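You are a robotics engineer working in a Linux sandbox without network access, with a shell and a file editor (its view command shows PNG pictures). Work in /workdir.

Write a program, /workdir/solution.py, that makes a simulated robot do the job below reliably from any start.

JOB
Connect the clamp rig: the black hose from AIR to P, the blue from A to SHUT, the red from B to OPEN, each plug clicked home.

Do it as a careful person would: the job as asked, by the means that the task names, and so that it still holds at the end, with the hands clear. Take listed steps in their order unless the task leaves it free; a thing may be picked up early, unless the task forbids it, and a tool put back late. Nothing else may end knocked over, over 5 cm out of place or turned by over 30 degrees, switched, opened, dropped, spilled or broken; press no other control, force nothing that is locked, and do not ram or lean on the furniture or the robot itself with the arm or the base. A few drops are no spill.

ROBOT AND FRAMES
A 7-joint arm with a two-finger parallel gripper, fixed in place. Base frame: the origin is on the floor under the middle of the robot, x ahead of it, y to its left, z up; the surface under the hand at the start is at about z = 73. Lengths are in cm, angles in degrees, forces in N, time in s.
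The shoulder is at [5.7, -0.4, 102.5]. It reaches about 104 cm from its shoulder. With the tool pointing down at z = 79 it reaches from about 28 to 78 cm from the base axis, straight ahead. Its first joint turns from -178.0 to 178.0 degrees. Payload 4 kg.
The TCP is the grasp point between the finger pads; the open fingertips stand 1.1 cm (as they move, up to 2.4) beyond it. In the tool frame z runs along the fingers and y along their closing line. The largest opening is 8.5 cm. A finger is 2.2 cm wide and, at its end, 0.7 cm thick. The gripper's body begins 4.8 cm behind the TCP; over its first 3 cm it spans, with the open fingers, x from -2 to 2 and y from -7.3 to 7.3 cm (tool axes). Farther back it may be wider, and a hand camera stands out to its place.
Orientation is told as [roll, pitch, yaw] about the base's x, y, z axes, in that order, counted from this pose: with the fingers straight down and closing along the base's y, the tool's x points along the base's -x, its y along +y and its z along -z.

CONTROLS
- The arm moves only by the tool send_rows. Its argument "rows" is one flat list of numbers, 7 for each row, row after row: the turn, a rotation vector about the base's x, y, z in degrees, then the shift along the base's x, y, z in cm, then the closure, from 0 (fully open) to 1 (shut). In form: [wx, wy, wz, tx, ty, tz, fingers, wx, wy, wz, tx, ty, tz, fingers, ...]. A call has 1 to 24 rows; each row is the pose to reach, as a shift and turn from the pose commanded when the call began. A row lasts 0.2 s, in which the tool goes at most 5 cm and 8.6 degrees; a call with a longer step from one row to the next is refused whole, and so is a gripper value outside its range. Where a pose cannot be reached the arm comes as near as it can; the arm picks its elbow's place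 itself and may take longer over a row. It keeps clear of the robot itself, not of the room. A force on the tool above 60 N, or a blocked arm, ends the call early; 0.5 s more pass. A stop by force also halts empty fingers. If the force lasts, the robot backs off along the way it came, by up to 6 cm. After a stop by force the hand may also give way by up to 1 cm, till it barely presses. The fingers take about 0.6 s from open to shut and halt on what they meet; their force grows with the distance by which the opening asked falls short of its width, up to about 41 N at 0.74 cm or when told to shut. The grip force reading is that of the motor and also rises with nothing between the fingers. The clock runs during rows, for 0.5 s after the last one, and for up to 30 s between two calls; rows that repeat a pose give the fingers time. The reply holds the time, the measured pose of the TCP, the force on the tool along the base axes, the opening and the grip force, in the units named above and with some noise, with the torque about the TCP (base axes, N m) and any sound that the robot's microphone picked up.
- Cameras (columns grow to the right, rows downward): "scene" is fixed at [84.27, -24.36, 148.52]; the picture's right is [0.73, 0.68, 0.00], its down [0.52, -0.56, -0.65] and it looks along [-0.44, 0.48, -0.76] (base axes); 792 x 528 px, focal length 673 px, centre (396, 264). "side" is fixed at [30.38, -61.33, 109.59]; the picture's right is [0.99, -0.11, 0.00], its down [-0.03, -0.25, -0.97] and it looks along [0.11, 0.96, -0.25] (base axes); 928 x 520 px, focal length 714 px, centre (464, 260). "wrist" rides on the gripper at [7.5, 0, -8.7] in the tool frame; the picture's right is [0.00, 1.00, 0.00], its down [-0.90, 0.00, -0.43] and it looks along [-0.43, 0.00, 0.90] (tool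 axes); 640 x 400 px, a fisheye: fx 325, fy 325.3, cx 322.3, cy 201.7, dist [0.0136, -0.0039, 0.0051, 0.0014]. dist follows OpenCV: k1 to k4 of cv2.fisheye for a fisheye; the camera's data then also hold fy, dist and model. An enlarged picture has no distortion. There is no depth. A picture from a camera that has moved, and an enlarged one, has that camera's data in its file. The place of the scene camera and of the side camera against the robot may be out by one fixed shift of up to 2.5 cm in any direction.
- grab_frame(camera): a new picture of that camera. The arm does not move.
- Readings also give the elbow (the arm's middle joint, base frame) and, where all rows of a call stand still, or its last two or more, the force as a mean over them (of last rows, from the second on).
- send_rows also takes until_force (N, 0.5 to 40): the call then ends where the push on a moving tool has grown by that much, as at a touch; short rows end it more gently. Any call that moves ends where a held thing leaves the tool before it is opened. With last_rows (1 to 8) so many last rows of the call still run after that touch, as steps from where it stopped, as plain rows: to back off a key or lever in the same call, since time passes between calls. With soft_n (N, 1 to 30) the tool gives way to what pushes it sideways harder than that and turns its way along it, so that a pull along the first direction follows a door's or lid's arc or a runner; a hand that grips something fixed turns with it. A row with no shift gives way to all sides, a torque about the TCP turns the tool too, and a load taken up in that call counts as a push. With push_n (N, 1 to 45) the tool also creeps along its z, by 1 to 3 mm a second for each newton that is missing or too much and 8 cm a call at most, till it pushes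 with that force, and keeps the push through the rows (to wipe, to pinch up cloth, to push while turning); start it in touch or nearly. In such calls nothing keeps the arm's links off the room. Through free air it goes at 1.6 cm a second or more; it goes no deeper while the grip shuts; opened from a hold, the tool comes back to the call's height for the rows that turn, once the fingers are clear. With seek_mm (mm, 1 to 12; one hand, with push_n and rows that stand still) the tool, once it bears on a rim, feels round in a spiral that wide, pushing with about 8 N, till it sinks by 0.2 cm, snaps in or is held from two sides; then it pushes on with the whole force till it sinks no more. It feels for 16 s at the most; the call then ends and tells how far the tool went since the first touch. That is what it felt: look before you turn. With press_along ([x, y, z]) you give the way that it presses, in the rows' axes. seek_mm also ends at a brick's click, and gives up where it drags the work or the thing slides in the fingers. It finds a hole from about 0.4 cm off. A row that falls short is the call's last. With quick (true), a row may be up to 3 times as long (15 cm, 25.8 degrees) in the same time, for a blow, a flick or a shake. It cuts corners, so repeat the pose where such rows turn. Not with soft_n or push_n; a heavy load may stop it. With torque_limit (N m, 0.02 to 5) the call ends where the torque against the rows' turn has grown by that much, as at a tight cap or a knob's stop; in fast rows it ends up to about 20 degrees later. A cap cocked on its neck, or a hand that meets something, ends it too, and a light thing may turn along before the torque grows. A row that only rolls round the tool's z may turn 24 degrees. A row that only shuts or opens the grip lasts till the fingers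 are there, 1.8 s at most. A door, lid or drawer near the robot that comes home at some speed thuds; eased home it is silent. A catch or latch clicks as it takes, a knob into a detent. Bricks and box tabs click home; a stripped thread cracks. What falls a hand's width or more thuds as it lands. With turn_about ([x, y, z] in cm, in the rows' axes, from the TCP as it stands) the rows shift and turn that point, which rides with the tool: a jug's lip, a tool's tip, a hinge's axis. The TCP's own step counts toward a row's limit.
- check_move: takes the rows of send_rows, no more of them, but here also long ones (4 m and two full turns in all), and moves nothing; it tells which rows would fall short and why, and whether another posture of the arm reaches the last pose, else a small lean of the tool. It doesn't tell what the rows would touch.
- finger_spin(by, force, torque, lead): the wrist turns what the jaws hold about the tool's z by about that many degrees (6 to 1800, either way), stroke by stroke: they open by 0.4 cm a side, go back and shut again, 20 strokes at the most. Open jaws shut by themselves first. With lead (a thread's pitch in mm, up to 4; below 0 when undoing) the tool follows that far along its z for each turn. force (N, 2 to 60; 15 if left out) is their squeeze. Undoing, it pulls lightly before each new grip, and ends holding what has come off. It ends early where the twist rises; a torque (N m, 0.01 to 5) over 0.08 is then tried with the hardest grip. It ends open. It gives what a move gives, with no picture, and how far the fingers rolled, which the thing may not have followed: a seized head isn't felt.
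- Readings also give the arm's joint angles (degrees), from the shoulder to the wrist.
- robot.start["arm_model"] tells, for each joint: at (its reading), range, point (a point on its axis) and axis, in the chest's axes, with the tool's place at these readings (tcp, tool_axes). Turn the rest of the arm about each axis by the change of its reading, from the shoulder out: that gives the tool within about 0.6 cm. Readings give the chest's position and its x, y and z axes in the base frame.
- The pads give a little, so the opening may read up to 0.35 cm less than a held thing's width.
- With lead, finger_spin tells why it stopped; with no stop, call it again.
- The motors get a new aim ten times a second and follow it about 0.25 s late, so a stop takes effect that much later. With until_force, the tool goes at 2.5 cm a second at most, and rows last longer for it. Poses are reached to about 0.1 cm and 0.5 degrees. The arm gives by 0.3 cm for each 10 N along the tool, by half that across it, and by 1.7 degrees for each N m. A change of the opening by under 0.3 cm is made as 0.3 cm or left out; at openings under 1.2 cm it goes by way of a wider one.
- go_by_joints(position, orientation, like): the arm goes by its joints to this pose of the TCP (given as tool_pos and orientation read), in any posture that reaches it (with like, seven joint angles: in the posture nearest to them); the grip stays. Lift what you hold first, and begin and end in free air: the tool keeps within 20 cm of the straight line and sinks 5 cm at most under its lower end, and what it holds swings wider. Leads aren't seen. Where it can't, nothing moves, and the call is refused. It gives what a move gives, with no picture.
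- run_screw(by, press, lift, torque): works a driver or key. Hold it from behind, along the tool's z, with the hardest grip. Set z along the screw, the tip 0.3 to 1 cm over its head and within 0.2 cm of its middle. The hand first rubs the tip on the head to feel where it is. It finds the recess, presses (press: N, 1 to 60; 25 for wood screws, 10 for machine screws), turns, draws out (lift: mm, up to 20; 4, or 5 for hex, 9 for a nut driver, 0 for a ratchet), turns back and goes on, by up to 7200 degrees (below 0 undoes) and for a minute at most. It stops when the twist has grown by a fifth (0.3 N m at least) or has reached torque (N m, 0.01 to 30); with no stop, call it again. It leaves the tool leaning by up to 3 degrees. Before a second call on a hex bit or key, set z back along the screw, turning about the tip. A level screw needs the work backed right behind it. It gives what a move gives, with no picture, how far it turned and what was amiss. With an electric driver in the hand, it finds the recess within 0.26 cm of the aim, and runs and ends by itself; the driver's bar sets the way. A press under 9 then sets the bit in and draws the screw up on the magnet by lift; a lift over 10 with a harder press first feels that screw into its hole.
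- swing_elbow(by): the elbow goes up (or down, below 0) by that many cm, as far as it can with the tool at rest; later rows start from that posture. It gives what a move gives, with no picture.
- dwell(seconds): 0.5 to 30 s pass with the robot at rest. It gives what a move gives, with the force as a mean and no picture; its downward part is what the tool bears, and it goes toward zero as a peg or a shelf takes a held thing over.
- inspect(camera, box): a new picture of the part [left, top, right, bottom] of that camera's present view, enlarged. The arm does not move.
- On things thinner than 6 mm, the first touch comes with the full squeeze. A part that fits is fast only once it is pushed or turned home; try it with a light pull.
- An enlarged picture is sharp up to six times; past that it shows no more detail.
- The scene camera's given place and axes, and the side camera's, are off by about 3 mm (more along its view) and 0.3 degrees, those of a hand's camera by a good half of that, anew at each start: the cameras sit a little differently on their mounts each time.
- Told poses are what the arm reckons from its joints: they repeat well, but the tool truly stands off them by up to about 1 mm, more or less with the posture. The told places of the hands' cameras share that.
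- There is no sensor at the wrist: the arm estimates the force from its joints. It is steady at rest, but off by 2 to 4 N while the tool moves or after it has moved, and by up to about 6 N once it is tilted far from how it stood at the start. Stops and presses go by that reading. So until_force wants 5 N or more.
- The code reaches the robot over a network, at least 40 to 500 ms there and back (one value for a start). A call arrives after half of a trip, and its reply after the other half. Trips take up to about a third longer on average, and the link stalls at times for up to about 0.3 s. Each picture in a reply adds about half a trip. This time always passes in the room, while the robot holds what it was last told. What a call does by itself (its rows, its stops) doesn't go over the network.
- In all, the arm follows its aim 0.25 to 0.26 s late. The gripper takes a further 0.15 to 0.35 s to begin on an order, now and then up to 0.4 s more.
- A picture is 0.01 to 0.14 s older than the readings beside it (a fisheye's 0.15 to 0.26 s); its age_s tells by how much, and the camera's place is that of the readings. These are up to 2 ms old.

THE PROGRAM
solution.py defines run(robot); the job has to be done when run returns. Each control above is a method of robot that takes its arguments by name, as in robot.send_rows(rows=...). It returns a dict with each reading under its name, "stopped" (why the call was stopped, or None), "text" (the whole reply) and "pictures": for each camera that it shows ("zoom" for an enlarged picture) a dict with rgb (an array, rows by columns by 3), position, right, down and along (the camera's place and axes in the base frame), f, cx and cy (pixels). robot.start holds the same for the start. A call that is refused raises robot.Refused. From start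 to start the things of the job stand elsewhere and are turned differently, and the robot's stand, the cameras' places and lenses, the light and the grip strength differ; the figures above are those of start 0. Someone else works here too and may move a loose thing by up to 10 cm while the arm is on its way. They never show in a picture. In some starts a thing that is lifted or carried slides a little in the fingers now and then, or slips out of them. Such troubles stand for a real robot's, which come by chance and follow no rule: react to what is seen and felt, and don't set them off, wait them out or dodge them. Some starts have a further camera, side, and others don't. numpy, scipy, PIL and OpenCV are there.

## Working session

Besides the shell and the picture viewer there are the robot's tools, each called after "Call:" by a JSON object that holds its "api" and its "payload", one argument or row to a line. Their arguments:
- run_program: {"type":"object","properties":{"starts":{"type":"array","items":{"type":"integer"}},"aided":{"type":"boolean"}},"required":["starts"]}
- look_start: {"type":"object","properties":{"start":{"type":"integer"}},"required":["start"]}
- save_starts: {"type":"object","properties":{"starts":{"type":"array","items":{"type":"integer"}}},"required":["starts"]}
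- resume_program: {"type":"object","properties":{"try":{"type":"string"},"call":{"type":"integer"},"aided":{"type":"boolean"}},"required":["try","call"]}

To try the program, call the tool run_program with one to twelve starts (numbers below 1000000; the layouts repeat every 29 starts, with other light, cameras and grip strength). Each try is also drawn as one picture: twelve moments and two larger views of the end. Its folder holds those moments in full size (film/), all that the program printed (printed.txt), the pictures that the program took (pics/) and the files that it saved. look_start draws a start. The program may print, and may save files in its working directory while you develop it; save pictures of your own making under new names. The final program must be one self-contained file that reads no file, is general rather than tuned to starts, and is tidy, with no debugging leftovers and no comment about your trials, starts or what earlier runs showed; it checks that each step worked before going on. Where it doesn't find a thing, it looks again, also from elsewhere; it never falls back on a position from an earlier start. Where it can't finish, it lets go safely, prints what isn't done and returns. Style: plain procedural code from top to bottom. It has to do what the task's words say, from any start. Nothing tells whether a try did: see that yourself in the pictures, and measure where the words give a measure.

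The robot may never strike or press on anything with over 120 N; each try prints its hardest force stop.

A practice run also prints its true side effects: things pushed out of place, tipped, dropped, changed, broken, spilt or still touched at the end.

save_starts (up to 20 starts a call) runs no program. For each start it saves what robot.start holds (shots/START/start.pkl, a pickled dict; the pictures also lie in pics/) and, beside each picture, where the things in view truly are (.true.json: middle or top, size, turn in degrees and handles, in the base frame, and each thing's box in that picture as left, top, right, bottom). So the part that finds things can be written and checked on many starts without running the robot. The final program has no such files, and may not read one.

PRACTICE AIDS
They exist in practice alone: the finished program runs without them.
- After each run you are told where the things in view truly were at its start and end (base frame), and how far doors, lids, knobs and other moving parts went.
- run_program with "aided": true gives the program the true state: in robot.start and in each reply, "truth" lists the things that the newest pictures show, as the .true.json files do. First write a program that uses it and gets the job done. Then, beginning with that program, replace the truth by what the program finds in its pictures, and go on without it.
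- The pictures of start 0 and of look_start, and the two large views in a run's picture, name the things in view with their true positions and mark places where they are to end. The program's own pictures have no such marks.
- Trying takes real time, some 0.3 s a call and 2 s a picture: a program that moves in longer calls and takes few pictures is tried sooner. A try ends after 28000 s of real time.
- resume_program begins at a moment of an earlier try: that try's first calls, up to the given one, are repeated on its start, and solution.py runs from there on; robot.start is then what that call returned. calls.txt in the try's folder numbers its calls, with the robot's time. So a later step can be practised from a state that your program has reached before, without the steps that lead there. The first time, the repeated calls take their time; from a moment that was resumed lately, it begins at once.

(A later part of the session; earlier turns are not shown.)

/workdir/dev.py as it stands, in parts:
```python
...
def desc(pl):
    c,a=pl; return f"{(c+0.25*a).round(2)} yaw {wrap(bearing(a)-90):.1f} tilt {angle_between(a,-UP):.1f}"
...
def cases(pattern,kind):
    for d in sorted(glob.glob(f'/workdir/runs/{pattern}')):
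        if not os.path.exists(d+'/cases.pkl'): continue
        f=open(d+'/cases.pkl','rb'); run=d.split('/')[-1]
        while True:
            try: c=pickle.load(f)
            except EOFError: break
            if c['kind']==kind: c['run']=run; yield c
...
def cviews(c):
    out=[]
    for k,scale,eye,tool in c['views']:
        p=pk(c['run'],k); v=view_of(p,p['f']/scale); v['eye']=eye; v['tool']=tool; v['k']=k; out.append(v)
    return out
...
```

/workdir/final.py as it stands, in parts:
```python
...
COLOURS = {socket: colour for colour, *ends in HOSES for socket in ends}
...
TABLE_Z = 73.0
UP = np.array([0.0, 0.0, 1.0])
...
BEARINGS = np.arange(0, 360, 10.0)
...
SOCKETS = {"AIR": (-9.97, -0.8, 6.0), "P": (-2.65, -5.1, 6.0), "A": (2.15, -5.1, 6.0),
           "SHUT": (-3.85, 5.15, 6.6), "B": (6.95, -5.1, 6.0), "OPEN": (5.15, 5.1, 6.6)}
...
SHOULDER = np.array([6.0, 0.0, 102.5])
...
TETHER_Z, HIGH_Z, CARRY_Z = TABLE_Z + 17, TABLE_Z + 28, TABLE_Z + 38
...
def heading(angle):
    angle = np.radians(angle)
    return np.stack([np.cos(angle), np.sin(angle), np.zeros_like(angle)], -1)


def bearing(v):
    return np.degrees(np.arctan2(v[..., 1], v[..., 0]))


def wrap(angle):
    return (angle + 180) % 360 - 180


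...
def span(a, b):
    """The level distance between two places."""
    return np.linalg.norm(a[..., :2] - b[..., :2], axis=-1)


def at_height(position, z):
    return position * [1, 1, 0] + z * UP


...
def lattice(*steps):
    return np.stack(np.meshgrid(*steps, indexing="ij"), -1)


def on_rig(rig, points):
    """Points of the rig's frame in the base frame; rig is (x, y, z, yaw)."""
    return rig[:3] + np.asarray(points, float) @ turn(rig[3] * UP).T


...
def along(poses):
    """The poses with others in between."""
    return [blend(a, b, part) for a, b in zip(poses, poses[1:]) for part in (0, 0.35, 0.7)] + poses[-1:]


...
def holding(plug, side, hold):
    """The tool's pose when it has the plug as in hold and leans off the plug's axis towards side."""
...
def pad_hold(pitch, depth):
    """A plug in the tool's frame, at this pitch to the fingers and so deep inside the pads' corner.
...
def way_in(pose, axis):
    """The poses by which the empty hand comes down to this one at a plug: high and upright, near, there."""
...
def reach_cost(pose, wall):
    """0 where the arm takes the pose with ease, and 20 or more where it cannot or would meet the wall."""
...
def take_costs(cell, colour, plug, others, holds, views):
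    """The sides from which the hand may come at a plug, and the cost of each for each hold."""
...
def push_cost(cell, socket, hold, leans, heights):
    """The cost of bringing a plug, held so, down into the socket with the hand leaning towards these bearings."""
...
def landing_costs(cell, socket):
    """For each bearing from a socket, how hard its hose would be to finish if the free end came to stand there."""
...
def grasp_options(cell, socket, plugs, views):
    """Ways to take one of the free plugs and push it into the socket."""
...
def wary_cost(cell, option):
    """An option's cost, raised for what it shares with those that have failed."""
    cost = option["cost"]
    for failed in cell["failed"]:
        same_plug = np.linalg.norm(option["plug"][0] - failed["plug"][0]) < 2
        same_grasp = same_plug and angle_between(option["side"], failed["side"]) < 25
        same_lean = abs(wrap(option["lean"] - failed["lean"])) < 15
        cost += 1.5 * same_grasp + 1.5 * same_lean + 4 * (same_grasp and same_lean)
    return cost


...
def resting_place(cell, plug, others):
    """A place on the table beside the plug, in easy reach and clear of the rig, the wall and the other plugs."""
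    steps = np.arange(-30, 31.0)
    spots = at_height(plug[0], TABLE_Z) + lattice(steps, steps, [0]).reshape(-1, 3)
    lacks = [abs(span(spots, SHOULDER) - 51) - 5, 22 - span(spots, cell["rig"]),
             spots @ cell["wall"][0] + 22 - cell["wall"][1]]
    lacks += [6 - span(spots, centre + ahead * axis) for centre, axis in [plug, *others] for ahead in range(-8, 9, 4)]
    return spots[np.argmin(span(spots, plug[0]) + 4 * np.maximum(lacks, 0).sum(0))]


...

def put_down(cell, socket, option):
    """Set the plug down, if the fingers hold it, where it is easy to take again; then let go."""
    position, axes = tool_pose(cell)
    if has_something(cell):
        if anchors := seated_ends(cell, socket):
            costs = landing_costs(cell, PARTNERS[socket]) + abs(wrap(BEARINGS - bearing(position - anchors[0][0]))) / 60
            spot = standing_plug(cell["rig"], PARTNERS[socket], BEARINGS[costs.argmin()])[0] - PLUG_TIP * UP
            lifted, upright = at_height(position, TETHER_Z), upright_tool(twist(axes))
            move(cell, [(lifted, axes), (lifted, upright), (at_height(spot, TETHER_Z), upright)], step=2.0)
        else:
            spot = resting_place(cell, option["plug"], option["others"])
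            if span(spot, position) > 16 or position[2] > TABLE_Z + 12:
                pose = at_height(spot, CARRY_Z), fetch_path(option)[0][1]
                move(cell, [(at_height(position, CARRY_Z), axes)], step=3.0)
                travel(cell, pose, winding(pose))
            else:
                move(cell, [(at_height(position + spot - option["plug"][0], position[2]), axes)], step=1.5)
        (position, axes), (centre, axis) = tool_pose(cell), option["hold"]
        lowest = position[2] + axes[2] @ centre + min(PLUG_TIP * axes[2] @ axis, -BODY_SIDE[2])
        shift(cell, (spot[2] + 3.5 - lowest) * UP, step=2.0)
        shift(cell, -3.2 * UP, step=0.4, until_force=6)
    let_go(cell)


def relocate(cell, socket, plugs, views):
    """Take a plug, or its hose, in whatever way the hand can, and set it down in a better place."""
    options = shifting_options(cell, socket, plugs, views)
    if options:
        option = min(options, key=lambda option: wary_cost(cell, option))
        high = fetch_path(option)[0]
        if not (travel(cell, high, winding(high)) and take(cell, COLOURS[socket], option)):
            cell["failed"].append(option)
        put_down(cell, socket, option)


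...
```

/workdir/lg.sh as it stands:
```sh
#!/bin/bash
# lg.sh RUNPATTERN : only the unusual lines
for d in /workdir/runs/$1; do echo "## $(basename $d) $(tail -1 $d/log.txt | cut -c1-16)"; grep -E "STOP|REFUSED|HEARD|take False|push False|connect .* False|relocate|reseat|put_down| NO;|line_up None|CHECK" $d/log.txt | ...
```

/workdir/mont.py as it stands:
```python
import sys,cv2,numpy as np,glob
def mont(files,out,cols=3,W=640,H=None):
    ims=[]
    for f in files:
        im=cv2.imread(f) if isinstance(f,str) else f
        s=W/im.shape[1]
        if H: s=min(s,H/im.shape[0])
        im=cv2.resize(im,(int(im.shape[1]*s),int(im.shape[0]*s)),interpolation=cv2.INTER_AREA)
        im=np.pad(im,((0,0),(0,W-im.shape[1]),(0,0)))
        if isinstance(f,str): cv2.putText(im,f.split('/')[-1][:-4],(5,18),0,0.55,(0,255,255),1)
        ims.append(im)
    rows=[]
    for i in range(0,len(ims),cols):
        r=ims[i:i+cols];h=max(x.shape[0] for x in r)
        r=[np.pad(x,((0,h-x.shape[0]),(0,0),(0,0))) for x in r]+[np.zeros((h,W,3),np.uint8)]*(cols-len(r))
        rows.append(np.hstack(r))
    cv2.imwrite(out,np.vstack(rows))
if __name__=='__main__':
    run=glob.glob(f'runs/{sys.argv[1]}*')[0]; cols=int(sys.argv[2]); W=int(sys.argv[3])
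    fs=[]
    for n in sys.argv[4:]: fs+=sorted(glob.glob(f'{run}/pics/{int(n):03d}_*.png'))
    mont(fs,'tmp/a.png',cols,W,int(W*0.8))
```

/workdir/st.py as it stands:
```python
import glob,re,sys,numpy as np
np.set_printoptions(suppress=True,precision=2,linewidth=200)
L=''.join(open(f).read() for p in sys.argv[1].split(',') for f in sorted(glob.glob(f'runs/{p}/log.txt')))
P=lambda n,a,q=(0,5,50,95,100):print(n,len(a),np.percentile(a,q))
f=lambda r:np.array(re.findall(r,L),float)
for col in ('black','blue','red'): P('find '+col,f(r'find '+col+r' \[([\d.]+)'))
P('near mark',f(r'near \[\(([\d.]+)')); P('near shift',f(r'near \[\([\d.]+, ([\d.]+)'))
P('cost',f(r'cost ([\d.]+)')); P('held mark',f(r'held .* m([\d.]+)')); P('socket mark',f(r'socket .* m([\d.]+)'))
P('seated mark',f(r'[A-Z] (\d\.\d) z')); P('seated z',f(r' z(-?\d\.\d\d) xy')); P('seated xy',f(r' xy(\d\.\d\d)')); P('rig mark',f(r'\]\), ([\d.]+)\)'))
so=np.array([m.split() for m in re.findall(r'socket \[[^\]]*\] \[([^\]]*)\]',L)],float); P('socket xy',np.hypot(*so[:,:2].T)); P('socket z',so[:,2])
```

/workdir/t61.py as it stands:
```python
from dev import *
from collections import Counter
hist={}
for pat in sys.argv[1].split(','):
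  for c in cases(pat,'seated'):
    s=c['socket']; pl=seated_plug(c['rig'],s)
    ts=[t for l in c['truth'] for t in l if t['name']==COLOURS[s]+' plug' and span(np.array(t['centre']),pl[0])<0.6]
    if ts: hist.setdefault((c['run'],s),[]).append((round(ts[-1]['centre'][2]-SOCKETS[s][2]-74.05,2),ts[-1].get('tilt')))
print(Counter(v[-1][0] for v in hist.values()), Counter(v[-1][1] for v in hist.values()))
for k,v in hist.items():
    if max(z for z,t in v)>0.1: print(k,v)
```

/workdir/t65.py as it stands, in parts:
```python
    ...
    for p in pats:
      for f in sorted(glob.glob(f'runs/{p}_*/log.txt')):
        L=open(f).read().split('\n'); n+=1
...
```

View /workdir/tmp/a.png

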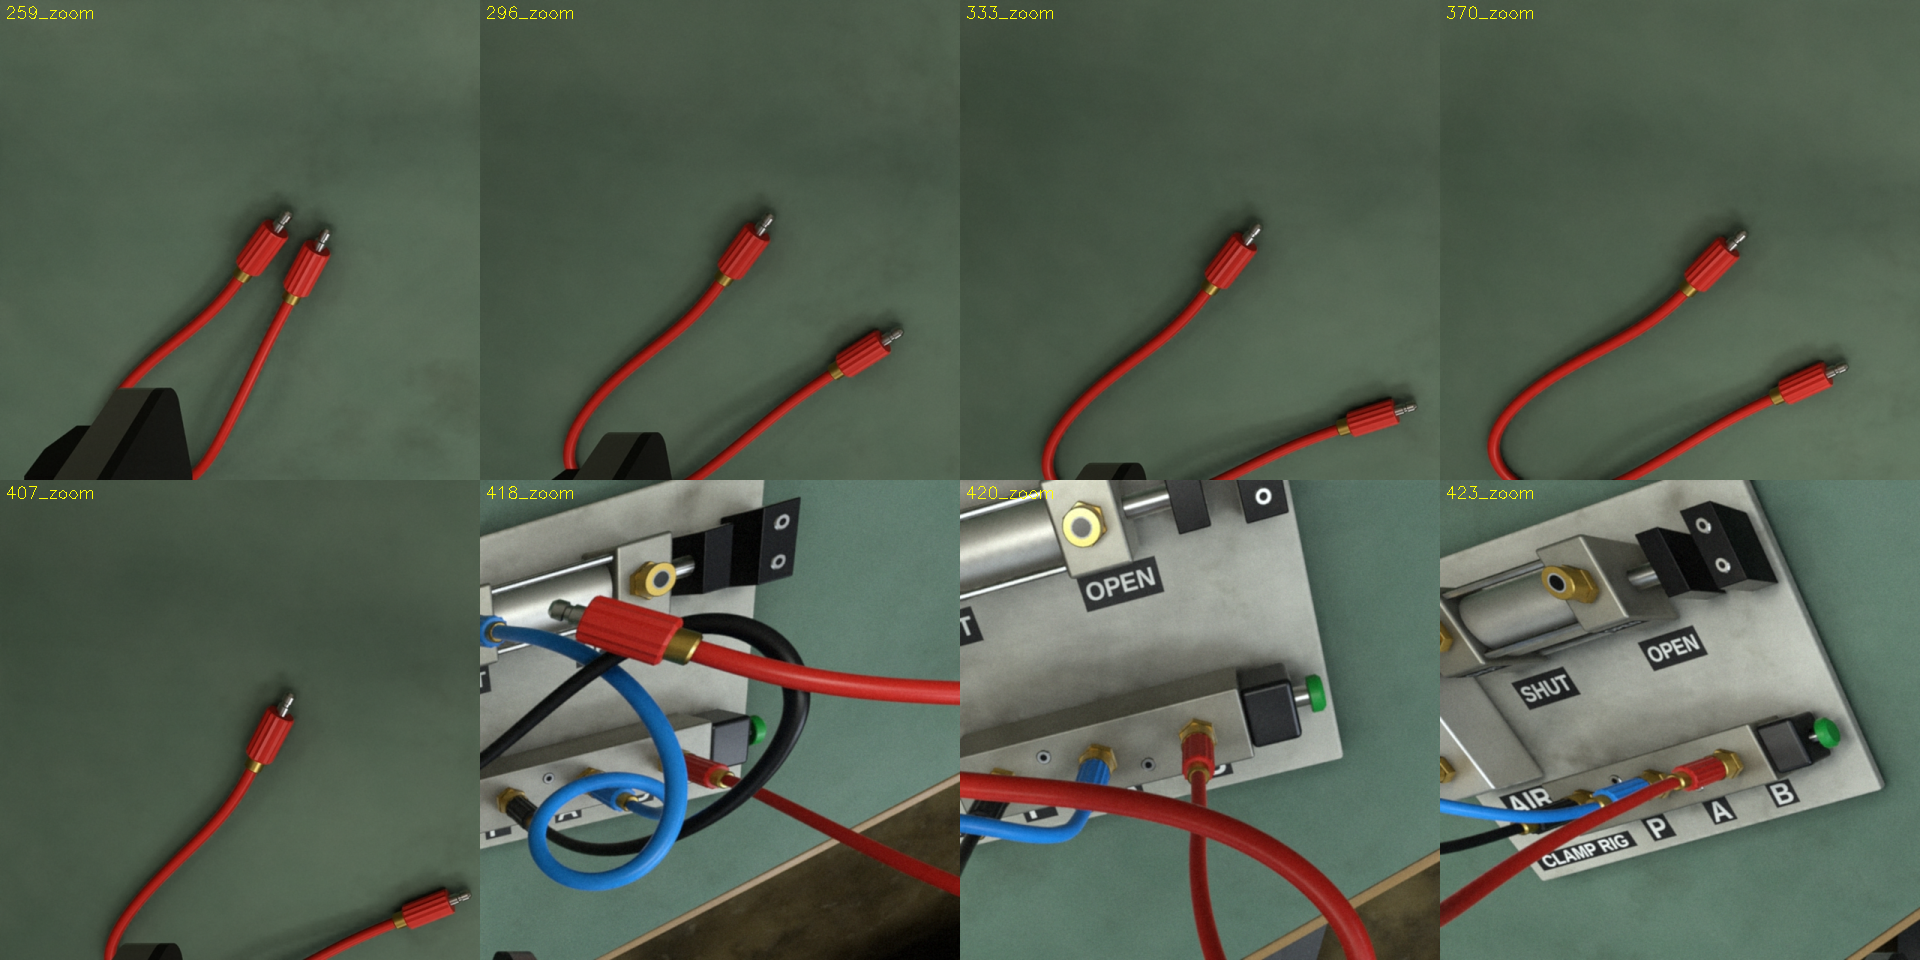

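```bash
cd /workdir && cat > t66.py <<'E'
from dev import *
run,colour,socket=sys.argv[1:4]; wall=(heading(float(sys.argv[4])),float(sys.argv[5]))
for c in cases(run,'find'):
    if c['colour']!=colour or not c['found'] or c['found'][0][1][2]<-0.5: continue
    views=cviews(c); cell={'rig':c['rig'],'seated':c['seated'],'wall':wall,'failed':[]}
    shapes=[(p,0.5) for p in (33,39,45,51,57,63)]; holds=[pad_hold(*s) for s in shapes]
    top=on_rig(c['rig'],SOCKETS[socket])
    if 'once' not in globals():
        once=1
        heights=[8,18,CARRY_Z-top[2]-2]
        pushes=np.array([push_cost(cell,socket,h,BEARINGS,heights) for h in holds])
        print('lean(rig)',wrap(BEARINGS-c['rig'][3]).astype(int)); print(pushes.round(0).astype(int))
        seq=landing_costs(cell,socket); print((seq-seq.min()).round(0).astype(int))
    for plug in c['found']:
        others=[o for o in c['found'] if o is not plug]
        sides,takes=take_costs(cell,colour,plug,others,holds,views)
        print(desc(plug),takes.min(1).round(1),[round(float(reach_cost(holding(plug,UP,h),wall)),1) for h in holds], [[round(float(reach_cost(p,wall)),1) for p in along(way_in(holding(plug,UP,h),plug[1]))] for h in holds[-1:]])
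    o=grasp_options(cell,socket,c['found'],views); print('best',min([x['cost'] for x in o],default=None))
E
python3 t66.py 035_start483 red B 135 38.3
```

```text
lean(rig) [  50   60   70   80   90  100  110  120  130  140  150  160  170 -179 -169 -159 -149 -139 -129 -119 -109  -99  -89  -79  -69  -59  -49  -39  -29  -19   -9
    0   10   20   30   40]
[[43 43 43 45 48 53 57 65 50 36 34 26 19 14 20 27 34 31 32 21  7  4  2  1  1  1  1  1  1  1  2 23 43 43 43 43]
 [43 43 43 44 46 50 57 72 57 36 34 34 33 14 34 34 34 32 33 23  7  4  1  1  1  1  1  1  1  1  8 29 43 43 43 43]
 [43 44 43 44 45 48 56 73 57 36 34 34 33 14 34 34 35 33 45 43 27  4  2  1  1  1  1  1  1  1 15 41 44 43 43 43]
 [44 44 44 44 45 46 54 73 60 37 34 34 34 14 34 34 35 33 50 42 26 24  2  1  1  1  1  1  1  1 22 43 43 43 44 44]
 [43 44 43 43 43 46 54 77 66 41 34 34 34 14 34 34 35 53 50 37 25 24  2  1  1  1  1  1  1  1 23 43 43 43 43 43]
 [45 54 48 43 44 47 73 77 77 44 34 34 34 23 34 34 35 53 49 30 25 23  2  0  0  0  0  0  0  1 22 42 43 43 43 43]]
[ 3  4  4  6  8  9 10 10 10 11 12 12 13 13 13 11  9  7  5  4  2  2  1  0  0  0  0  1  2  3  4  4  5  5  6  5]
[32.08 37.94 73.66] yaw -73.6 tilt 89.8 [48.6 48.5 48.2 46.4 35.6 28. ] [22.3, 22.4, 22.3, 20.6, 9.8, 2.7] [[0.0, 0.0, 0.0, 1.5, 1.9, 2.4, 2.7]]
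[31.4  40.16 73.64] yaw -82.2 tilt 89.6 [47.8 47.8 47.8 47.8 41.2 31.3] [22.0, 22.0, 22.0, 22.0, 15.5, 6.3] [[0.0, 0.0, 0.1, 2.1, 2.5, 3.0, 6.3]]
best None
[31.34 46.3  73.72] yaw -76.8 tilt 92.0 [22.  22.  22.  22.  20.4 12. ] [22.0, 22.0, 22.0, 22.0, 20.4, 12.0] [[0.0, 0.0, 0.7, 2.7, 4.2, 8.5, 12.0]]
[32.05 38.33 73.73] yaw -93.5 tilt 90.7 [22.  22.  22.  22.  16.7  7.4] [22.0, 22.0, 22.0, 22.0, 16.7, 7.4] [[0.0, 0.0, 0.1, 2.2, 2.6, 3.8, 7.4]]
best 12.932887392976872
[29.44 51.28 73.75] yaw -73.5 tilt 94.8 [22.4 22.  22.  22.  22.  21.1] [22.0, 22.0, 22.0, 22.0, 22.0, 21.1] [[0.0, 0.0, 1.5, 9.0, 13.4, 17.6, 21.1]]
[30.   39.99 73.73] yaw -103.6 tilt 90.7 [22.  22.  22.  22.  21.8 13.4] [22.0, 22.0, 22.0, 22.0, 21.8, 13.4] [[0.0, 0.0, 0.8, 2.8, 5.5, 9.9, 13.4]]
best None
[33.35 52.83 73.75] yaw -81.3 tilt 92.5 [22.  22.  22.  22.  19.2 11.1] [22.0, 22.0, 22.0, 22.0, 19.2, 11.1] [[0.0, 0.0, 0.9, 2.9, 5.1, 8.5, 11.1]]
[33.   45.   73.74] yaw -99.0 tilt 91.0 [22.  22.  22.  22.  17.3  8.9] [22.0, 22.0, 22.0, 22.0, 17.3, 8.9] [[0.0, 0.0, 0.6, 2.6, 2.9, 6.0, 8.9]]
best None
[32.94 38.81 73.65] yaw -100.5 tilt 91.1 [22.  22.  22.  22.  16.   6.9] [22.0, 22.0, 22.0, 22.0, 16.0, 6.9] [[0.0, 0.0, 0.2, 2.3, 2.7, 3.6, 6.9]]
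[32.72 51.44 73.58] yaw -66.4 tilt 90.2 [22.  22.  22.  21.4 13.   5. ] [22.0, 22.0, 22.0, 21.4, 13.0, 5.0] [[0.0, 0.0, 0.5, 2.2, 2.6, 2.9, 5.0]]
best 8.526875543429666
```

```bash
cd /workdir && cp -r src src_035 && cat > t67.py <<'E'
from dev import *
import re
def new_place(cell, plug, others, w, pitch):
    steps = np.arange(-30, 31.0)
    spots = at_height(plug[0], TABLE_Z) + lattice(steps, steps, [0]).reshape(-1, 3)
    lacks = [abs(span(spots, SHOULDER) - 51) - 5, 22 - span(spots, cell["rig"]),
             spots @ cell["wall"][0] + 22 - cell["wall"][1]]
    lacks += [6 - span(spots, centre + ahead * axis) for centre, axis in [plug, *others] for ahead in range(-8, 9, 4)]
    retake = reach_cost(holding((spots, heading(bearing(plug[1]))), UP, pad_hold(pitch, 0.5)), cell["wall"])
    return spots[np.argmin(span(spots, plug[0]) + w*retake + 4 * np.maximum(lacks, 0).sum(0))]
for pat in sys.argv[1].split(','):
  for d in sorted(glob.glob('runs/'+pat)):
    run=d.split('/')[-1]; L=open(d+'/log.txt').read().split('\n')
    if not any('relocate' in l for l in L): continue
    finds=list(cases(run,'find')); k=-1; wall=(UP,np.inf)
    for l in L:
        m=re.search(r'wall \((\S+), (\S+)\)',l)
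        if m: wall=(heading(float(m.group(1))),float(m.group(2)))
        if '] find ' in l: k+=1
        if 'relocate' in l:
            c=finds[k]; cell={'rig':c['rig'],'seated':c['seated'],'wall':wall,'failed':[]}
            if len(c['found'])<2: continue
            socket=[s for s in COLOURS if s not in c['seated']][0]
            out=[]
            for plug in c['found']:
                others=[o for o in c['found'] if o is not plug]; row=[]
                for w in (0,1):
                    spot=new_place(cell,plug,others,w,57); moved=(at_height(spot,73.7),heading(bearing(plug[1])))
                    o=[x['cost'] for x in grasp_options(cell,socket,[moved]+others,[]) if x['plug'] is moved]
                    row.append(f"{(spot-plug[0])[:2].round(0)} {min(o,default=99):.1f}")
                out.append(f"{plug[0][:2].round(0)} b{bearing(plug[1]):.0f}: "+' -> '.join(row))
            print(run,socket,' | '.join(out),flush=True)
E
time python3 t67.py "031_*,032_*,034_*,035_*"
```

```text
031_start247 AIR [43. 13.] b27: [11. -1.] 99.0 -> [11. -1.] 99.0 | [41. 17.] b35: [ 3. 10.] 2.4 -> [ 3. 10.] 2.4
031_start249 A [34. 35.] b-176: [10. -9.] 2.6 -> [10. -9.] 2.6 | [35. 32.] b-177: [ 9. -6.] 2.5 -> [ 9. -6.] 2.5
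031_start249 B [47. 25.] b29: [-1.  6.] 3.2 -> [-1.  6.] 3.2 | [48. 24.] b32: [ 4. -5.] 7.6 -> [ 5. -4.] 6.6
031_start251 B [31. 41.] b86: [-6.  1.] 3.6 -> [-6.  1.] 3.6 | [33. 40.] b61: [ 6. -1.] 5.6 -> [ 6. -1.] 5.6
032_start307 B [38. 35.] b177: [ 4. -6.] 2.4 -> [ 4. -6.] 2.4 | [39. 38.] b177: [ 5. -9.] 2.5 -> [ 5. -9.] 2.5
032_start307 B [43. 32.] b180: [ 3. -9.] 2.9 -> [ 3. -9.] 2.9 | [44. 30.] b177: [ 2. -6.] 2.6 -> [ 2. -6.] 2.6
032_start309 B [32. 37.] b-11: [4. 7.] 4.9 -> [5. 7.] 4.7 | [32. 39.] b-20: [1. 6.] 5.5 -> [4. 5.] 4.8
032_start313 AIR [47.  8.] b13: [ 1. 11.] 2.4 -> [ 1. 11.] 2.4 | [46. 13.] b20: [2. 7.] 2.5 -> [2. 7.] 2.5
034_start421 AIR [42. 13.] b27: [11. -1.] 99.0 -> [11. -1.] 99.0 | [41. 17.] b33: [ 3. 10.] 2.6 -> [ 3. 10.] 2.6
034_start421 A [41. 23.] b-170: [1. 6.] 7.2 -> [1. 6.] 7.2 | [41. 20.] b-170: [1. 9.] 7.2 -> [1. 9.] 7.2
034_start421 B [40. 33.] b-165: [ 4. -7.] 3.2 -> [ 4. -7.] 3.2 | [40. 31.] b-164: [ 4. -5.] 3.3 -> [ 4. -5.] 3.3
034_start421 B [43. 29.] b-161: [ 5. -7.] 3.2 -> [ 5. -7.] 3.2 | [44. 27.] b-164: [ 4. -5.] 3.2 -> [ 4. -5.] 3.2
034_start423 B [38. 38.] b175: [  4. -10.] 2.1 -> [  4. -10.] 2.1 | [38. 35.] b176: [ 4. -6.] 2.2 -> [ 4. -6.] 2.2
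034_start429 AIR [46.  8.] b13: [ 2. 11.] 2.4 -> [ 2. 11.] 2.4 | [46. 12.] b17: [2. 7.] 2.6 -> [2. 7.] 2.6
034_start430 B [48. 37.] b-55: [-6. -6.] 6.0 -> [-6. -6.] 6.0 | [46. 35.] b-46: [-5. -4.] 5.5 -> [-5. -4.] 5.5
035_start477 B [43. 43.] b-147: [ 5. -9.] 3.6 -> [ 5. -9.] 3.6 | [45. 39.] b-142: [ 2. -6.] 3.5 -> [ 2. -6.] 3.5
035_start483 B [32. 38.] b16: [ 7. -4.] 5.5 -> [ 7. -4.] 5.5 | [31. 40.] b8: [0. 6.] 12.9 -> [ 7. -7.] 6.1
035_start483 B [31. 46.] b13: [-3.  5.] 99.0 -> [11. -3.] 4.3 | [32. 38.] b-3: [ 6. -6.] 7.2 -> [ 6. -6.] 7.2
035_start483 B [29. 51.] b16: [ 4. -5.] 99.0 -> [10. -7.] 5.5 | [30. 40.] b-14: [3. 5.] 99.0 -> [11.  3.] 7.6
035_start483 B [33. 53.] b9: [ -3. -13.] 99.0 -> [ 12. -13.] 5.6 | [33. 45.] b-9: [ 0. -6.] 10.9 -> [ 5. -7.] 7.4
real	4m20.182s
user	4m20.145s
sys	0m0.068s
```

```bash
cd /workdir && python3 - <<'E'
p='src/c_plan.py'; s=open(p).read()
old='''    return spots[np.argmin(span(spots, plug[0]) + 4 * np.maximum(lacks, 0).sum(0))]'''
new='''    retakes = reach_cost(holding((spots, heading(bearing(plug[1]))), UP, pad_hold(57, 0.5)), cell["wall"])
    return spots[np.argmin(span(spots, plug[0]) + retakes + 4 * np.maximum(lacks, 0).sum(0))]'''
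assert old in s; s=s.replace(old,new)
old='''    """An option's cost, raised for what it shares with those that have failed."""'''
new='''    """An option's cost, raised for what it shares with those that have failed; a mere slip counts for less."""'''
assert old in s; s=s.replace(old,new)
old='''        cost += 1.5 * same_grasp + 1.5 * same_lean + 4 * (same_grasp and same_lean)'''
new='''        weight = 0.2 if failed.get("slipped") else 1
        cost += weight * (1.5 * same_grasp + 1.5 * same_lean + 4 * (same_grasp and same_lean))'''
assert old in s; s=s.replace(old,new)
open(p,'w').write(s)
p='src/e_job.py'; s=open(p).read()
old='''            else:
                put_down(cell, socket, option)
            return True'''
new='''            else:
                option["slipped"] = "left the tool" in (cell["reply"]["stopped"] or "")
                put_down(cell, socket, option)
            return True'''
assert old in s; s=s.replace(old,new)
open(p,'w').write(s)
E
./build.sh; awk 'length>120' final.py
```

```text
1430 lines
```

Call:
{"api": "run_program", "payload": {
  "starts": [512,541,498,484,485,489,491,492,508,510,516,517],
  "aided": true
}}

```text
start 512: the program ran to its end; ended at 592 s after 352 calls; force stops 0; side effects: none; picture: runs/036_start512/film.png
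truly, at the start (base frame, cm): black hose middle [27.1, 26.9, 73.5]; black plug middle [32.5, 36.1, 73.9], turned -29.0 degrees; black plug middle [35.7, 33.2, 73.7], turned -42.0 degrees; blue hose middle [33.9, 44.9, 73.6]; blue plug middle [28.0, 36.0, 73.9], turned 147.0 degrees; blue plug middle [24.9, 39.0, 73.7], turned 135.0 degrees; red hose middle [30.4, 49.2, 73.6]; red plug middle [21.7, 42.9, 73.7], turned 111.0 degrees; red plug middle [20.2, 46.6, 73.7], turned 114.0 degrees; clamp rig middle [56.0, 20.1, 76.6], turned -51.0 degrees
truly, at the end (base frame, cm): black hose middle [49.1, 22.6, 90.4]; black plug middle [50.4, 19.0, 80.1], turned 63.0 degrees; black plug middle [49.1, 27.3, 80.1], turned -5.0 degrees; blue hose middle [53.3, 22.6, 88.6]; blue plug middle [53.4, 15.4, 80.1], turned 167.0 degrees; blue plug middle [57.5, 26.5, 80.7], turned -24.0 degrees; red hose middle [59.1, 15.8, 89.5]; red plug middle [63.2, 19.5, 80.6], turned -10.0 degrees; red plug middle [56.5, 11.6, 80.1], turned -49.0 degrees; clamp rig middle [56.0, 20.1, 76.6], turned -51.0 degrees
All six plugs are clicked home.

start 541: the program ran to its end; ended at 620 s after 347 calls; force stops 0; side effects: none; picture: runs/036_start541/film.png
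truly, at the start (base frame, cm): black hose middle [27.1, 26.9, 73.5]; black plug middle [32.5, 36.1, 73.9], turned -29.0 degrees; black plug middle [35.7, 33.2, 73.7], turned -42.0 degrees; blue hose middle [33.9, 44.9, 73.6]; blue plug middle [28.0, 36.0, 73.9], turned 147.0 degrees; blue plug middle [24.9, 39.0, 73.7], turned 135.0 degrees; red hose middle [30.4, 49.2, 73.6]; red plug middle [21.7, 42.9, 73.7], turned 111.0 degrees; red plug middle [20.2, 46.6, 73.7], turned 114.0 degrees; clamp rig middle [56.0, 20.1, 76.6], turned -51.0 degrees
truly, at the end (base frame, cm): black hose middle [48.9, 23.2, 90.2]; black plug middle [50.4, 19.1, 80.1], turned 3.0 degrees; black plug middle [49.1, 27.3, 80.1], turned -5.0 degrees; blue hose middle [56.6, 21.0, 90.2]; blue plug middle [53.5, 15.3, 80.1], turned 164.0 degrees; blue plug middle [57.5, 26.5, 80.7], turned 64.0 degrees; red hose middle [59.2, 15.7, 89.5]; red plug middle [63.2, 19.5, 80.7], turned -8.0 degrees; red plug middle [56.5, 11.6, 80.1], turned -49.0 degrees; clamp rig middle [56.0, 20.1, 76.6], turned -51.0 degrees
All six plugs are clicked home.

start 498: the program ran to its end; ended at 647 s after 347 calls; force stops 0; side effects: none; picture: runs/036_start498/film.png
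truly, at the start (base frame, cm): black hose middle [36.6, 26.4, 73.5]; black plug middle [41.9, 35.7, 73.9], turned -28.0 degrees; black plug middle [45.1, 32.8, 73.7], turned -41.0 degrees; blue hose middle [40.8, 45.1, 73.5]; blue plug middle [35.2, 36.0, 73.9], turned 149.0 degrees; blue plug middle [32.1, 38.9, 73.7], turned 137.0 degrees; red hose middle [32.7, 50.1, 73.5]; red plug middle [28.5, 40.2, 73.9], turned 158.0 degrees; red plug middle [25.0, 42.7, 73.7], turned 146.0 degrees
truly, at the end (base frame, cm): black hose middle [58.6, 22.0, 90.1]; black plug middle [58.3, 26.7, 80.1], turned 128.0 degrees; black plug middle [57.5, 18.3, 80.1], turned 152.0 degrees; blue hose middle [62.7, 19.1, 89.4]; blue plug middle [59.5, 14.0, 80.1], turned 149.0 degrees; blue plug middle [66.3, 23.7, 80.7], turned -179.0 degrees; red hose middle [65.8, 13.0, 89.7]; red plug middle [61.6, 9.6, 80.1], turned 158.0 degrees; red plug middle [70.0, 15.5, 80.7], turned -135.0 degrees; clamp rig middle [63.2, 17.9, 76.6], turned -65.0 degrees
All six plugs are clicked home.

start 484: the program ran to its end; ended at 562 s after 306 calls; force stops 0; side effects: none; picture: runs/036_start484/film.png
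truly, at the start (base frame, cm): black hose middle [33.3, 21.2, 73.5]; black plug middle [44.0, 21.7, 73.9], turned -87.0 degrees; black plug middle [43.3, 17.4, 73.7], turned -99.0 degrees; blue hose middle [50.7, 28.1, 73.5]; blue plug middle [40.3, 25.6, 73.9], turned 104.0 degrees; blue plug middle [40.3, 29.8, 73.7], turned 92.0 degrees; red hose middle [46.8, 36.8, 73.5]; red plug middle [36.6, 33.5, 73.9], turned 109.0 degrees; red plug middle [36.2, 37.8, 73.7], turned 97.0 degrees; clamp rig middle [49.5, -5.6, 76.6], turned -85.0 degrees
truly, at the end (base frame, cm): black hose middle [46.5, -0.3, 90.3]; black plug middle [47.8, 4.2, 80.1], turned 127.0 degrees; black plug middle [44.3, -3.4, 80.1], turned 168.0 degrees; blue hose middle [49.3, -2.8, 89.4]; blue plug middle [44.7, -8.2, 80.1], turned 149.0 degrees; blue plug middle [54.3, -1.2, 80.7], turned -44.0 degrees; red hose middle [50.6, -10.1, 89.8]; red plug middle [45.2, -12.9, 80.1], turned 139.0 degrees; red plug middle [55.1, -10.1, 80.7], turned -65.0 degrees; clamp rig middle [49.5, -5.6, 76.6], turned -85.0 degrees
All six plugs are clicked home.

start 485: the program ran to its end; ended at 739 s after 382 calls; force stops 2, the hardest at 71 N; side effects: none; picture: runs/036_start485/film.png
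truly, at the start (base frame, cm): black hose middle [33.0, 27.8, 73.5]; black plug middle [39.3, 36.5, 73.9], turned -35.0 degrees; black plug middle [42.2, 33.2, 73.7], turned -48.0 degrees; blue hose middle [40.8, 45.1, 73.5]; blue plug middle [35.2, 35.9, 73.9], turned 149.0 degrees; blue plug middle [32.1, 38.9, 73.7], turned 137.0 degrees; red hose middle [33.8, 52.2, 73.5]; red plug middle [30.5, 42.0, 73.9], turned 163.0 degrees; red plug middle [26.9, 44.2, 73.7], turned 151.0 degrees
truly, at the end (base frame, cm): black hose middle [56.5, 26.0, 90.1]; black plug middle [55.6, 30.4, 80.1], turned 128.0 degrees; black plug middle [55.9, 22.0, 80.1], turned 154.0 degrees; blue hose middle [60.0, 24.9, 89.3]; blue plug middle [58.4, 17.9, 80.1], turned 170.0 degrees; blue plug middle [63.9, 28.4, 80.7], turned 25.0 degrees; red hose middle [64.7, 17.4, 89.6]; red plug middle [61.0, 13.8, 80.1], turned 157.0 degrees; red plug middle [68.6, 20.8, 80.7], turned -138.0 degrees; clamp rig middle [61.6, 22.3, 76.6], turned -58.0 degrees
All six plugs are clicked home.

start 489: the program ran to its end; ended at 644 s after 340 calls; force stops 0; side effects: none; picture: runs/036_start489/film.png
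truly, at the start (base frame, cm): black hose middle [43.0, 13.9, 73.5]; black plug middle [51.9, 19.8, 73.9], turned -56.0 degrees; black plug middle [53.5, 15.9, 73.7], turned -67.0 degrees; blue hose middle [55.7, 23.2, 73.5]; blue plug middle [45.3, 20.5, 73.9], turned 105.0 degrees; blue plug middle [45.2, 24.9, 73.7], turned 92.0 degrees; red hose middle [51.0, 29.8, 73.5]; red plug middle [40.4, 27.8, 73.9], turned 102.0 degrees; red plug middle [40.6, 32.1, 73.7], turned 90.0 degrees; clamp rig middle [56.5, -9.6, 76.6], turned -82.0 degrees
truly, at the end (base frame, cm): black hose middle [51.9, -4.0, 90.4]; black plug middle [51.2, -7.7, 80.1], turned 38.0 degrees; black plug middle [54.3, 0.1, 80.1], turned -33.0 degrees; blue hose middle [56.2, -6.7, 89.2]; blue plug middle [51.9, -12.4, 80.1], turned 139.0 degrees; blue plug middle [61.1, -5.0, 80.7], turned -31.0 degrees; red hose middle [57.3, -15.2, 89.6]; red plug middle [52.6, -17.2, 80.1], turned 127.0 degrees; red plug middle [62.4, -13.9, 80.7], turned 137.0 degrees; clamp rig middle [56.5, -9.6, 76.6], turned -82.0 degrees
All six plugs are clicked home.

start 491: the program ran to its end; ended at 578 s after 309 calls; force stops 0; side effects: none; picture: runs/036_start491/film.png
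truly, at the start (base frame, cm): black hose middle [46.6, 16.5, 73.6]; black plug middle [57.2, 18.5, 73.9], turned -79.0 degrees; black plug middle [56.8, 14.1, 73.7], turned -91.0 degrees; blue hose middle [55.7, 23.6, 73.6]; blue plug middle [45.3, 20.8, 73.9], turned 104.0 degrees; blue plug middle [45.2, 25.0, 73.7], turned 94.0 degrees; red hose middle [56.6, 30.7, 73.6]; red plug middle [46.1, 28.0, 73.9], turned 105.0 degrees; red plug middle [46.1, 32.3, 73.8], turned 93.0 degrees; clamp rig middle [57.4, -6.8, 76.6], turned -97.0 degrees
truly, at the end (base frame, cm): black hose middle [55.7, -1.5, 90.2]; black plug middle [57.9, 3.2, 80.1], turned 91.0 degrees; black plug middle [52.8, -3.4, 80.1], turned 160.0 degrees; blue hose middle [58.0, -4.1, 89.4]; blue plug middle [52.2, -8.2, 80.1], turned 122.0 degrees; blue plug middle [63.1, -3.5, 80.7], turned -51.0 degrees; red hose middle [56.8, -12.9, 89.7]; red plug middle [51.6, -12.9, 80.1], turned 130.0 degrees; red plug middle [61.9, -12.4, 80.7], turned 173.0 degrees; clamp rig middle [57.4, -6.8, 76.6], turned -97.0 degrees
All six plugs are clicked home.

start 492: the program ran to its end; ended at 599 s after 340 calls; force stops 0; side effects: none; picture: runs/036_start492/film.png
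truly, at the start (base frame, cm): black hose middle [19.3, -24.8, 73.5]; black plug middle [23.7, -34.5, 73.9], turned -154.0 degrees; black plug middle [19.4, -35.4, 73.7], turned -167.0 degrees; blue hose middle [33.0, -40.8, 73.5]; blue plug middle [30.6, -30.3, 73.9], turned 14.0 degrees; blue plug middle [34.8, -30.3, 73.7], turned 2.0 degrees; red hose middle [42.9, -40.7, 73.5]; red plug middle [38.6, -30.9, 73.9], turned 25.0 degrees; red plug middle [42.9, -30.0, 73.7], turned 12.0 degrees; clamp rig middle [0.5, -44.0, 76.6], turned -171.0 degrees
truly, at the end (base frame, cm): black hose middle [5.5, -40.7, 90.2]; black plug middle [10.2, -41.6, 80.1], turned 37.0 degrees; black plug middle [2.4, -38.6, 80.1], turned 82.0 degrees; blue hose middle [3.3, -43.6, 89.3]; blue plug middle [-2.4, -39.4, 80.1], turned 58.0 degrees; blue plug middle [5.3, -48.5, 80.7], turned -138.0 degrees; red hose middle [-3.8, -45.6, 89.7]; red plug middle [-7.1, -40.2, 80.1], turned 48.0 degrees; red plug middle [-3.6, -49.9, 80.7], turned -142.0 degrees; clamp rig middle [0.5, -44.0, 76.6], turned -171.0 degrees
All six plugs are clicked home.

start 508: the program ran to its end; ended at 699 s after 338 calls; force stops 0; side effects: none; picture: runs/036_start508/film.png
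truly, at the start (base frame, cm): black hose middle [32.5, 10.2, 73.5]; black plug middle [40.8, 16.9, 73.9], turned -50.0 degrees; black plug middle [42.8, 13.0, 73.7], turned -63.0 degrees; blue hose middle [50.7, 23.0, 73.5]; blue plug middle [40.3, 20.6, 73.9], turned 104.0 degrees; blue plug middle [40.3, 24.8, 73.7], turned 92.0 degrees; red hose middle [50.2, 33.7, 73.5]; red plug middle [40.6, 28.9, 73.9], turned 118.0 degrees; red plug middle [39.6, 33.1, 73.7], turned 105.0 degrees
truly, at the end (base frame, cm): black hose middle [45.9, -5.6, 90.1]; black plug middle [45.5, -1.4, 80.1], turned 141.0 degrees; black plug middle [44.6, -9.7, 80.1], turned 141.0 degrees; blue hose middle [49.1, -7.6, 89.0]; blue plug middle [46.5, -14.1, 80.1], turned 140.0 degrees; blue plug middle [53.4, -4.5, 80.7], turned -25.0 degrees; red hose middle [52.8, -13.9, 89.5]; red plug middle [48.5, -18.5, 80.1], turned 130.0 degrees; red plug middle [57.0, -12.7, 80.6], turned -41.0 degrees; clamp rig middle [50.3, -10.2, 76.6], turned -66.0 degrees
All six plugs are clicked home.

start 510: the program ran to its end; ended at 853 s after 439 calls; force stops 0; side effects: none; picture: runs/036_start510/film.png
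truly, at the start (base frame, cm): black hose middle [36.8, 23.5, 73.5]; black plug middle [47.1, 20.4, 73.7], turned -73.0 degrees; black plug middle [45.2, 17.0, 73.7], turned -119.0 degrees; blue hose middle [45.9, 28.7, 74.6]; blue plug middle [36.4, 22.8, 73.7], turned 98.0 degrees; blue plug middle [35.2, 30.3, 73.7], turned 95.0 degrees; red hose middle [47.0, 32.5, 73.9]; red plug middle [36.5, 34.4, 73.8], turned 77.0 degrees; red plug middle [38.0, 38.2, 73.7], turned 69.0 degrees; clamp rig middle [44.3, -2.6, 76.6], turned -63.0 degrees
truly, at the end (base frame, cm): black hose middle [38.7, 1.4, 90.5]; black plug middle [39.1, 5.9, 80.1], turned 96.0 degrees; black plug middle [38.7, -2.5, 80.1], turned -158.0 degrees; blue hose middle [42.8, -0.6, 88.9]; blue plug middle [47.1, 3.3, 80.7], turned 137.0 degrees; blue plug middle [40.9, -6.7, 80.1], turned -33.0 degrees; red hose middle [47.2, -7.0, 89.8]; red plug middle [51.3, -4.7, 80.7], turned 118.0 degrees; red plug middle [43.1, -11.0, 80.1], turned -40.0 degrees; clamp rig middle [44.3, -2.6, 76.6], turned -63.0 degrees
All six plugs are clicked home.

start 516: the program ran to its end; ended at 554 s after 310 calls; force stops 0; side effects: none; picture: runs/036_start516/film.png
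truly, at the start (base frame, cm): black hose middle [36.3, 8.4, 73.5]; black plug middle [46.1, 12.7, 73.9], turned -65.0 degrees; black plug middle [46.9, 8.5, 73.7], turned -78.0 degrees; blue hose middle [55.6, 19.3, 74.1]; blue plug middle [45.4, 15.6, 73.9], turned 113.0 degrees; blue plug middle [45.3, 20.1, 73.8], turned 104.0 degrees; red hose middle [50.2, 23.1, 73.7]; red plug middle [39.6, 24.0, 73.8], turned 81.0 degrees; red plug middle [40.7, 28.0, 73.7], turned 74.0 degrees; clamp rig middle [55.1, -13.7, 76.6], turned -74.0 degrees
truly, at the end (base frame, cm): black hose middle [49.5, -8.4, 90.3]; black plug middle [49.6, -12.5, 80.1], turned 22.0 degrees; black plug middle [51.5, -4.3, 80.1], turned -45.0 degrees; blue hose middle [54.4, -10.5, 88.9]; blue plug middle [51.0, -17.1, 80.1], turned 110.0 degrees; blue plug middle [59.0, -8.4, 80.7], turned -32.0 degrees; red hose middle [57.0, -17.7, 89.5]; red plug middle [52.3, -21.7, 80.1], turned 107.0 degrees; red plug middle [61.5, -17.0, 80.7], turned -69.0 degrees; clamp rig middle [55.1, -13.7, 76.6], turned -74.0 degrees
All six plugs are clicked home.

start 517: the program ran to its end; ended at 830 s after 406 calls; force stops 0; side effects: none; picture: runs/036_start517/film.png
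truly, at the start (base frame, cm): black hose middle [45.6, 32.7, 73.9]; black plug middle [56.1, 34.1, 73.9], turned -82.0 degrees; black plug middle [55.9, 30.1, 73.7], turned -93.0 degrees; blue hose middle [55.7, 37.8, 73.9]; blue plug middle [45.2, 36.2, 73.8], turned 99.0 degrees; blue plug middle [45.2, 40.2, 73.7], turned 90.0 degrees; red hose middle [56.5, 42.8, 73.6]; red plug middle [45.9, 44.4, 73.7], turned 68.0 degrees; red plug middle [47.3, 48.2, 73.7], turned 69.0 degrees
truly, at the end (base frame, cm): black hose middle [47.7, 6.8, 90.2]; black plug middle [47.3, 2.6, 80.1], turned 1.0 degrees; black plug middle [50.0, 10.5, 80.1], turned -55.0 degrees; blue hose middle [52.1, 4.0, 88.8]; blue plug middle [48.3, -2.1, 80.1], turned 137.0 degrees; blue plug middle [57.0, 5.8, 80.7], turned -67.0 degrees; red hose middle [54.3, -3.5, 89.9]; red plug middle [49.3, -6.8, 80.1], turned 100.0 degrees; red plug middle [58.8, -3.0, 80.7], turned -102.0 degrees; clamp rig middle [52.8, 0.9, 76.6], turned -78.0 degrees
All six plugs are clicked home.
```

```bash
cd /workdir && ./lg.sh "036_*" 220; python3 st.py "036_*"; python3 t61.py "036_*"
```

```text
## 036_start484 [305 p82 559s] c
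## 036_start485 [381 p102 736s] 
[3 p1 4s] STOP  3: the force on the tool passed its limit at 71 N (the readings are from af [4.32, 40.18, 108.82] [-3.2, -3.4, -1.2] [98.0, 4.2, -4.1, 96.7, 13.8, 68.7, 68.8]
[139 p39 266s] STOP  5: the held thing left the tool; the commanded pose is now the measured one [36.23, 37.3, 82.24] [0.5, -0.3, 0.1] [58.3, 64.4, 18.2, 52.2, -11.8, 101.0, -170.3]
[139 p39 266s] take False cost 3.3 [0.11 0.   2.15] a63.0 s0.0 side[-0.1  0.1  1. ] L-32 w358 spin37 arc0 land-104 near [(5.16, 0.06)] width 0.0 27.6 q[  58   64   18   52  -12  101 -170] | true [35.2, 35.9, 73.9] y148.0
[142 p39 272s] put_down
[142 p39 272s] == connect A False cpu 20
[273 p74 537s] STOP  5: the held thing left the tool; the commanded pose is now the measured one [31.14, 43.6, 80.02] [0.9, -2.3, 1.5] [64.9, 68.1, 9.7, 45.9, -4.3, 100.8, -170.6]
[273 p74 537s] take False cost 4.4 [0.11 0.   2.15] a63.0 s0.0 side[-0.1  0.1  1. ] L-22 w352 spin32 arc0 land-95 near [(4.97, 0.04)] width 0.0 25.0 q[  65   68   10   46   -4  101 -171] | true [30.5, 42.0, 73.9] y163.0 
[276 p74 542s] put_down
[276 p74 542s] == connect B False cpu 39
## 036_start489 [339 p90 641s] c
[283 p76 543s]   line_up None from 40.0
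[286 p76 555s] STOP  10: the force on the tool changed by as much as was asked; the commanded po [47.49, -21.38, 77.94] [0.0, 0.3, 2.2] [-45.8, 45.6, -28.9, 100.9, 31.2, 41.8, 40.5]
[289 p76 560s] put_down
[289 p76 560s] == connect OPEN False cpu 41
## 036_start491 [308 p82 576s] c
[289 p79 550s] STOP  6: force [61.7, -13.87, 83.19] [-2.8, -1.3, 1.7] [-37.2, 58.5, -10.9, 65.7, -27.7, 72.9, -56.8]
## 036_start492 [339 p92 596s] c
[42 p14 74s] put_down
[42 p14 74s] relocate
[42 p14 74s] == connect AIR False cpu 9
## 036_start498 [346 p95 644s] c
[181 p50 348s] take False cost 6.8 [-0.47  0.    1.9 ] a27.0 s0.0 side[ 0.4 -0.9 -0.1] L165 w317 spin229 arc186 land0 near [(4.95, 0.1)] width 0.0 35.1 q[-34  52 -40 123 -29  -7 -87] | true [54.9, 8.6, 75.2] y156.0 t7
[184 p50 354s] put_down
[184 p50 354s] == connect SHUT False cpu 25
## 036_start508 [337 p92 696s] c
[42 p14 88s] put_down
[42 p14 88s] relocate
[42 p14 88s] == connect AIR False cpu 9
## 036_start510 [438 p119 850s] 
[138 p39 264s] put_down
[138 p39 264s] relocate
[138 p39 264s] == connect A False cpu 21
[220 p60 452s] put_down
[220 p60 452s] relocate
[220 p60 452s] == connect SHUT False cpu 35
[299 p81 599s] put_down
[299 p81 599s] relocate
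[299 p81 599s] == connect B False cpu 47
[334 p91 662s] put_down
[334 p91 662s] relocate
[334 p91 662s] == connect B False cpu 54
## 036_start512 [351 p95 589s] c
[245 p67 421s] put_down
[245 p67 421s] relocate
[245 p67 421s] == connect B False cpu 34
## 036_start516 [309 p82 551s] c
[192 p54 347s] STOP  6: force [59.56, -6.84, 82.78] [-1.5, -1.5, 0.2] [1.9, 59.6, -19.2, 66.8, 47.4, 86.1, 37.7]
## 036_start517 [405 p109 827s] 
[185 p50 390s] put_down
[185 p50 390s] relocate
[185 p50 390s] == connect SHUT False cpu 29
[263 p71 541s] STOP out of reach [38.89, 31.26, 79.17] [0.4, -1.2, -1.6] [-18.9, 82.9, -61.5, 145.0, -9.0, -58.4, 59.2]
[264 p71 543s] STOP out of reach [39.13, 31.42, 81.64] [0.7, -1.9, -1.1] [-23.5, 99.0, -84.8, 145.1, -31.7, -68.2, 87.7]
[265 p71 546s] put_down
[265 p71 546s] relocate
[265 p71 546s] == connect B False cpu 40
[300 p81 622s] put_down
[300 p81 622s] relocate
[300 p81 622s] == connect B False cpu 48
## 036_start541 [346 p95 617s] c
[242 p67 437s] put_down
[242 p67 437s] relocate
[242 p67 437s] == connect B False cpu 36
find black 28 [0.13 1.37 4.16 4.52 4.74]
find blue 29 [3.67 3.73 4.76 5.15 5.17]
find red 33 [3.1  3.58 4.63 4.98 5.  ]
near mark 87 [3.89 4.08 4.94 5.31 5.45]
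near shift 87 [0.   0.01 0.06 0.13 0.23]
cost 87 [ 0.2   0.84  4.    8.37 15.3 ]
held mark 145 [6.8  7.42 8.6  9.6  9.9 ]
socket mark 72 [0.5  0.52 0.57 0.69 0.72]
seated mark 298 [2.7 3.6 4.7 5.1 5.3]
seated z 298 [-0.1  -0.04  0.04  0.24  0.44]
seated xy 298 [0.   0.02 0.07 0.12 0.21]
rig mark 99 [0.59 0.6  0.67 0.72 0.73]
socket xy 72 [0.01 0.01 0.06 0.15 0.32]
socket z 72 [-0.08 -0.05  0.04  0.1   0.16]
Counter({0.05: 70, -0.05: 2}) Counter({1: 41, 0: 26, 2: 5})
```

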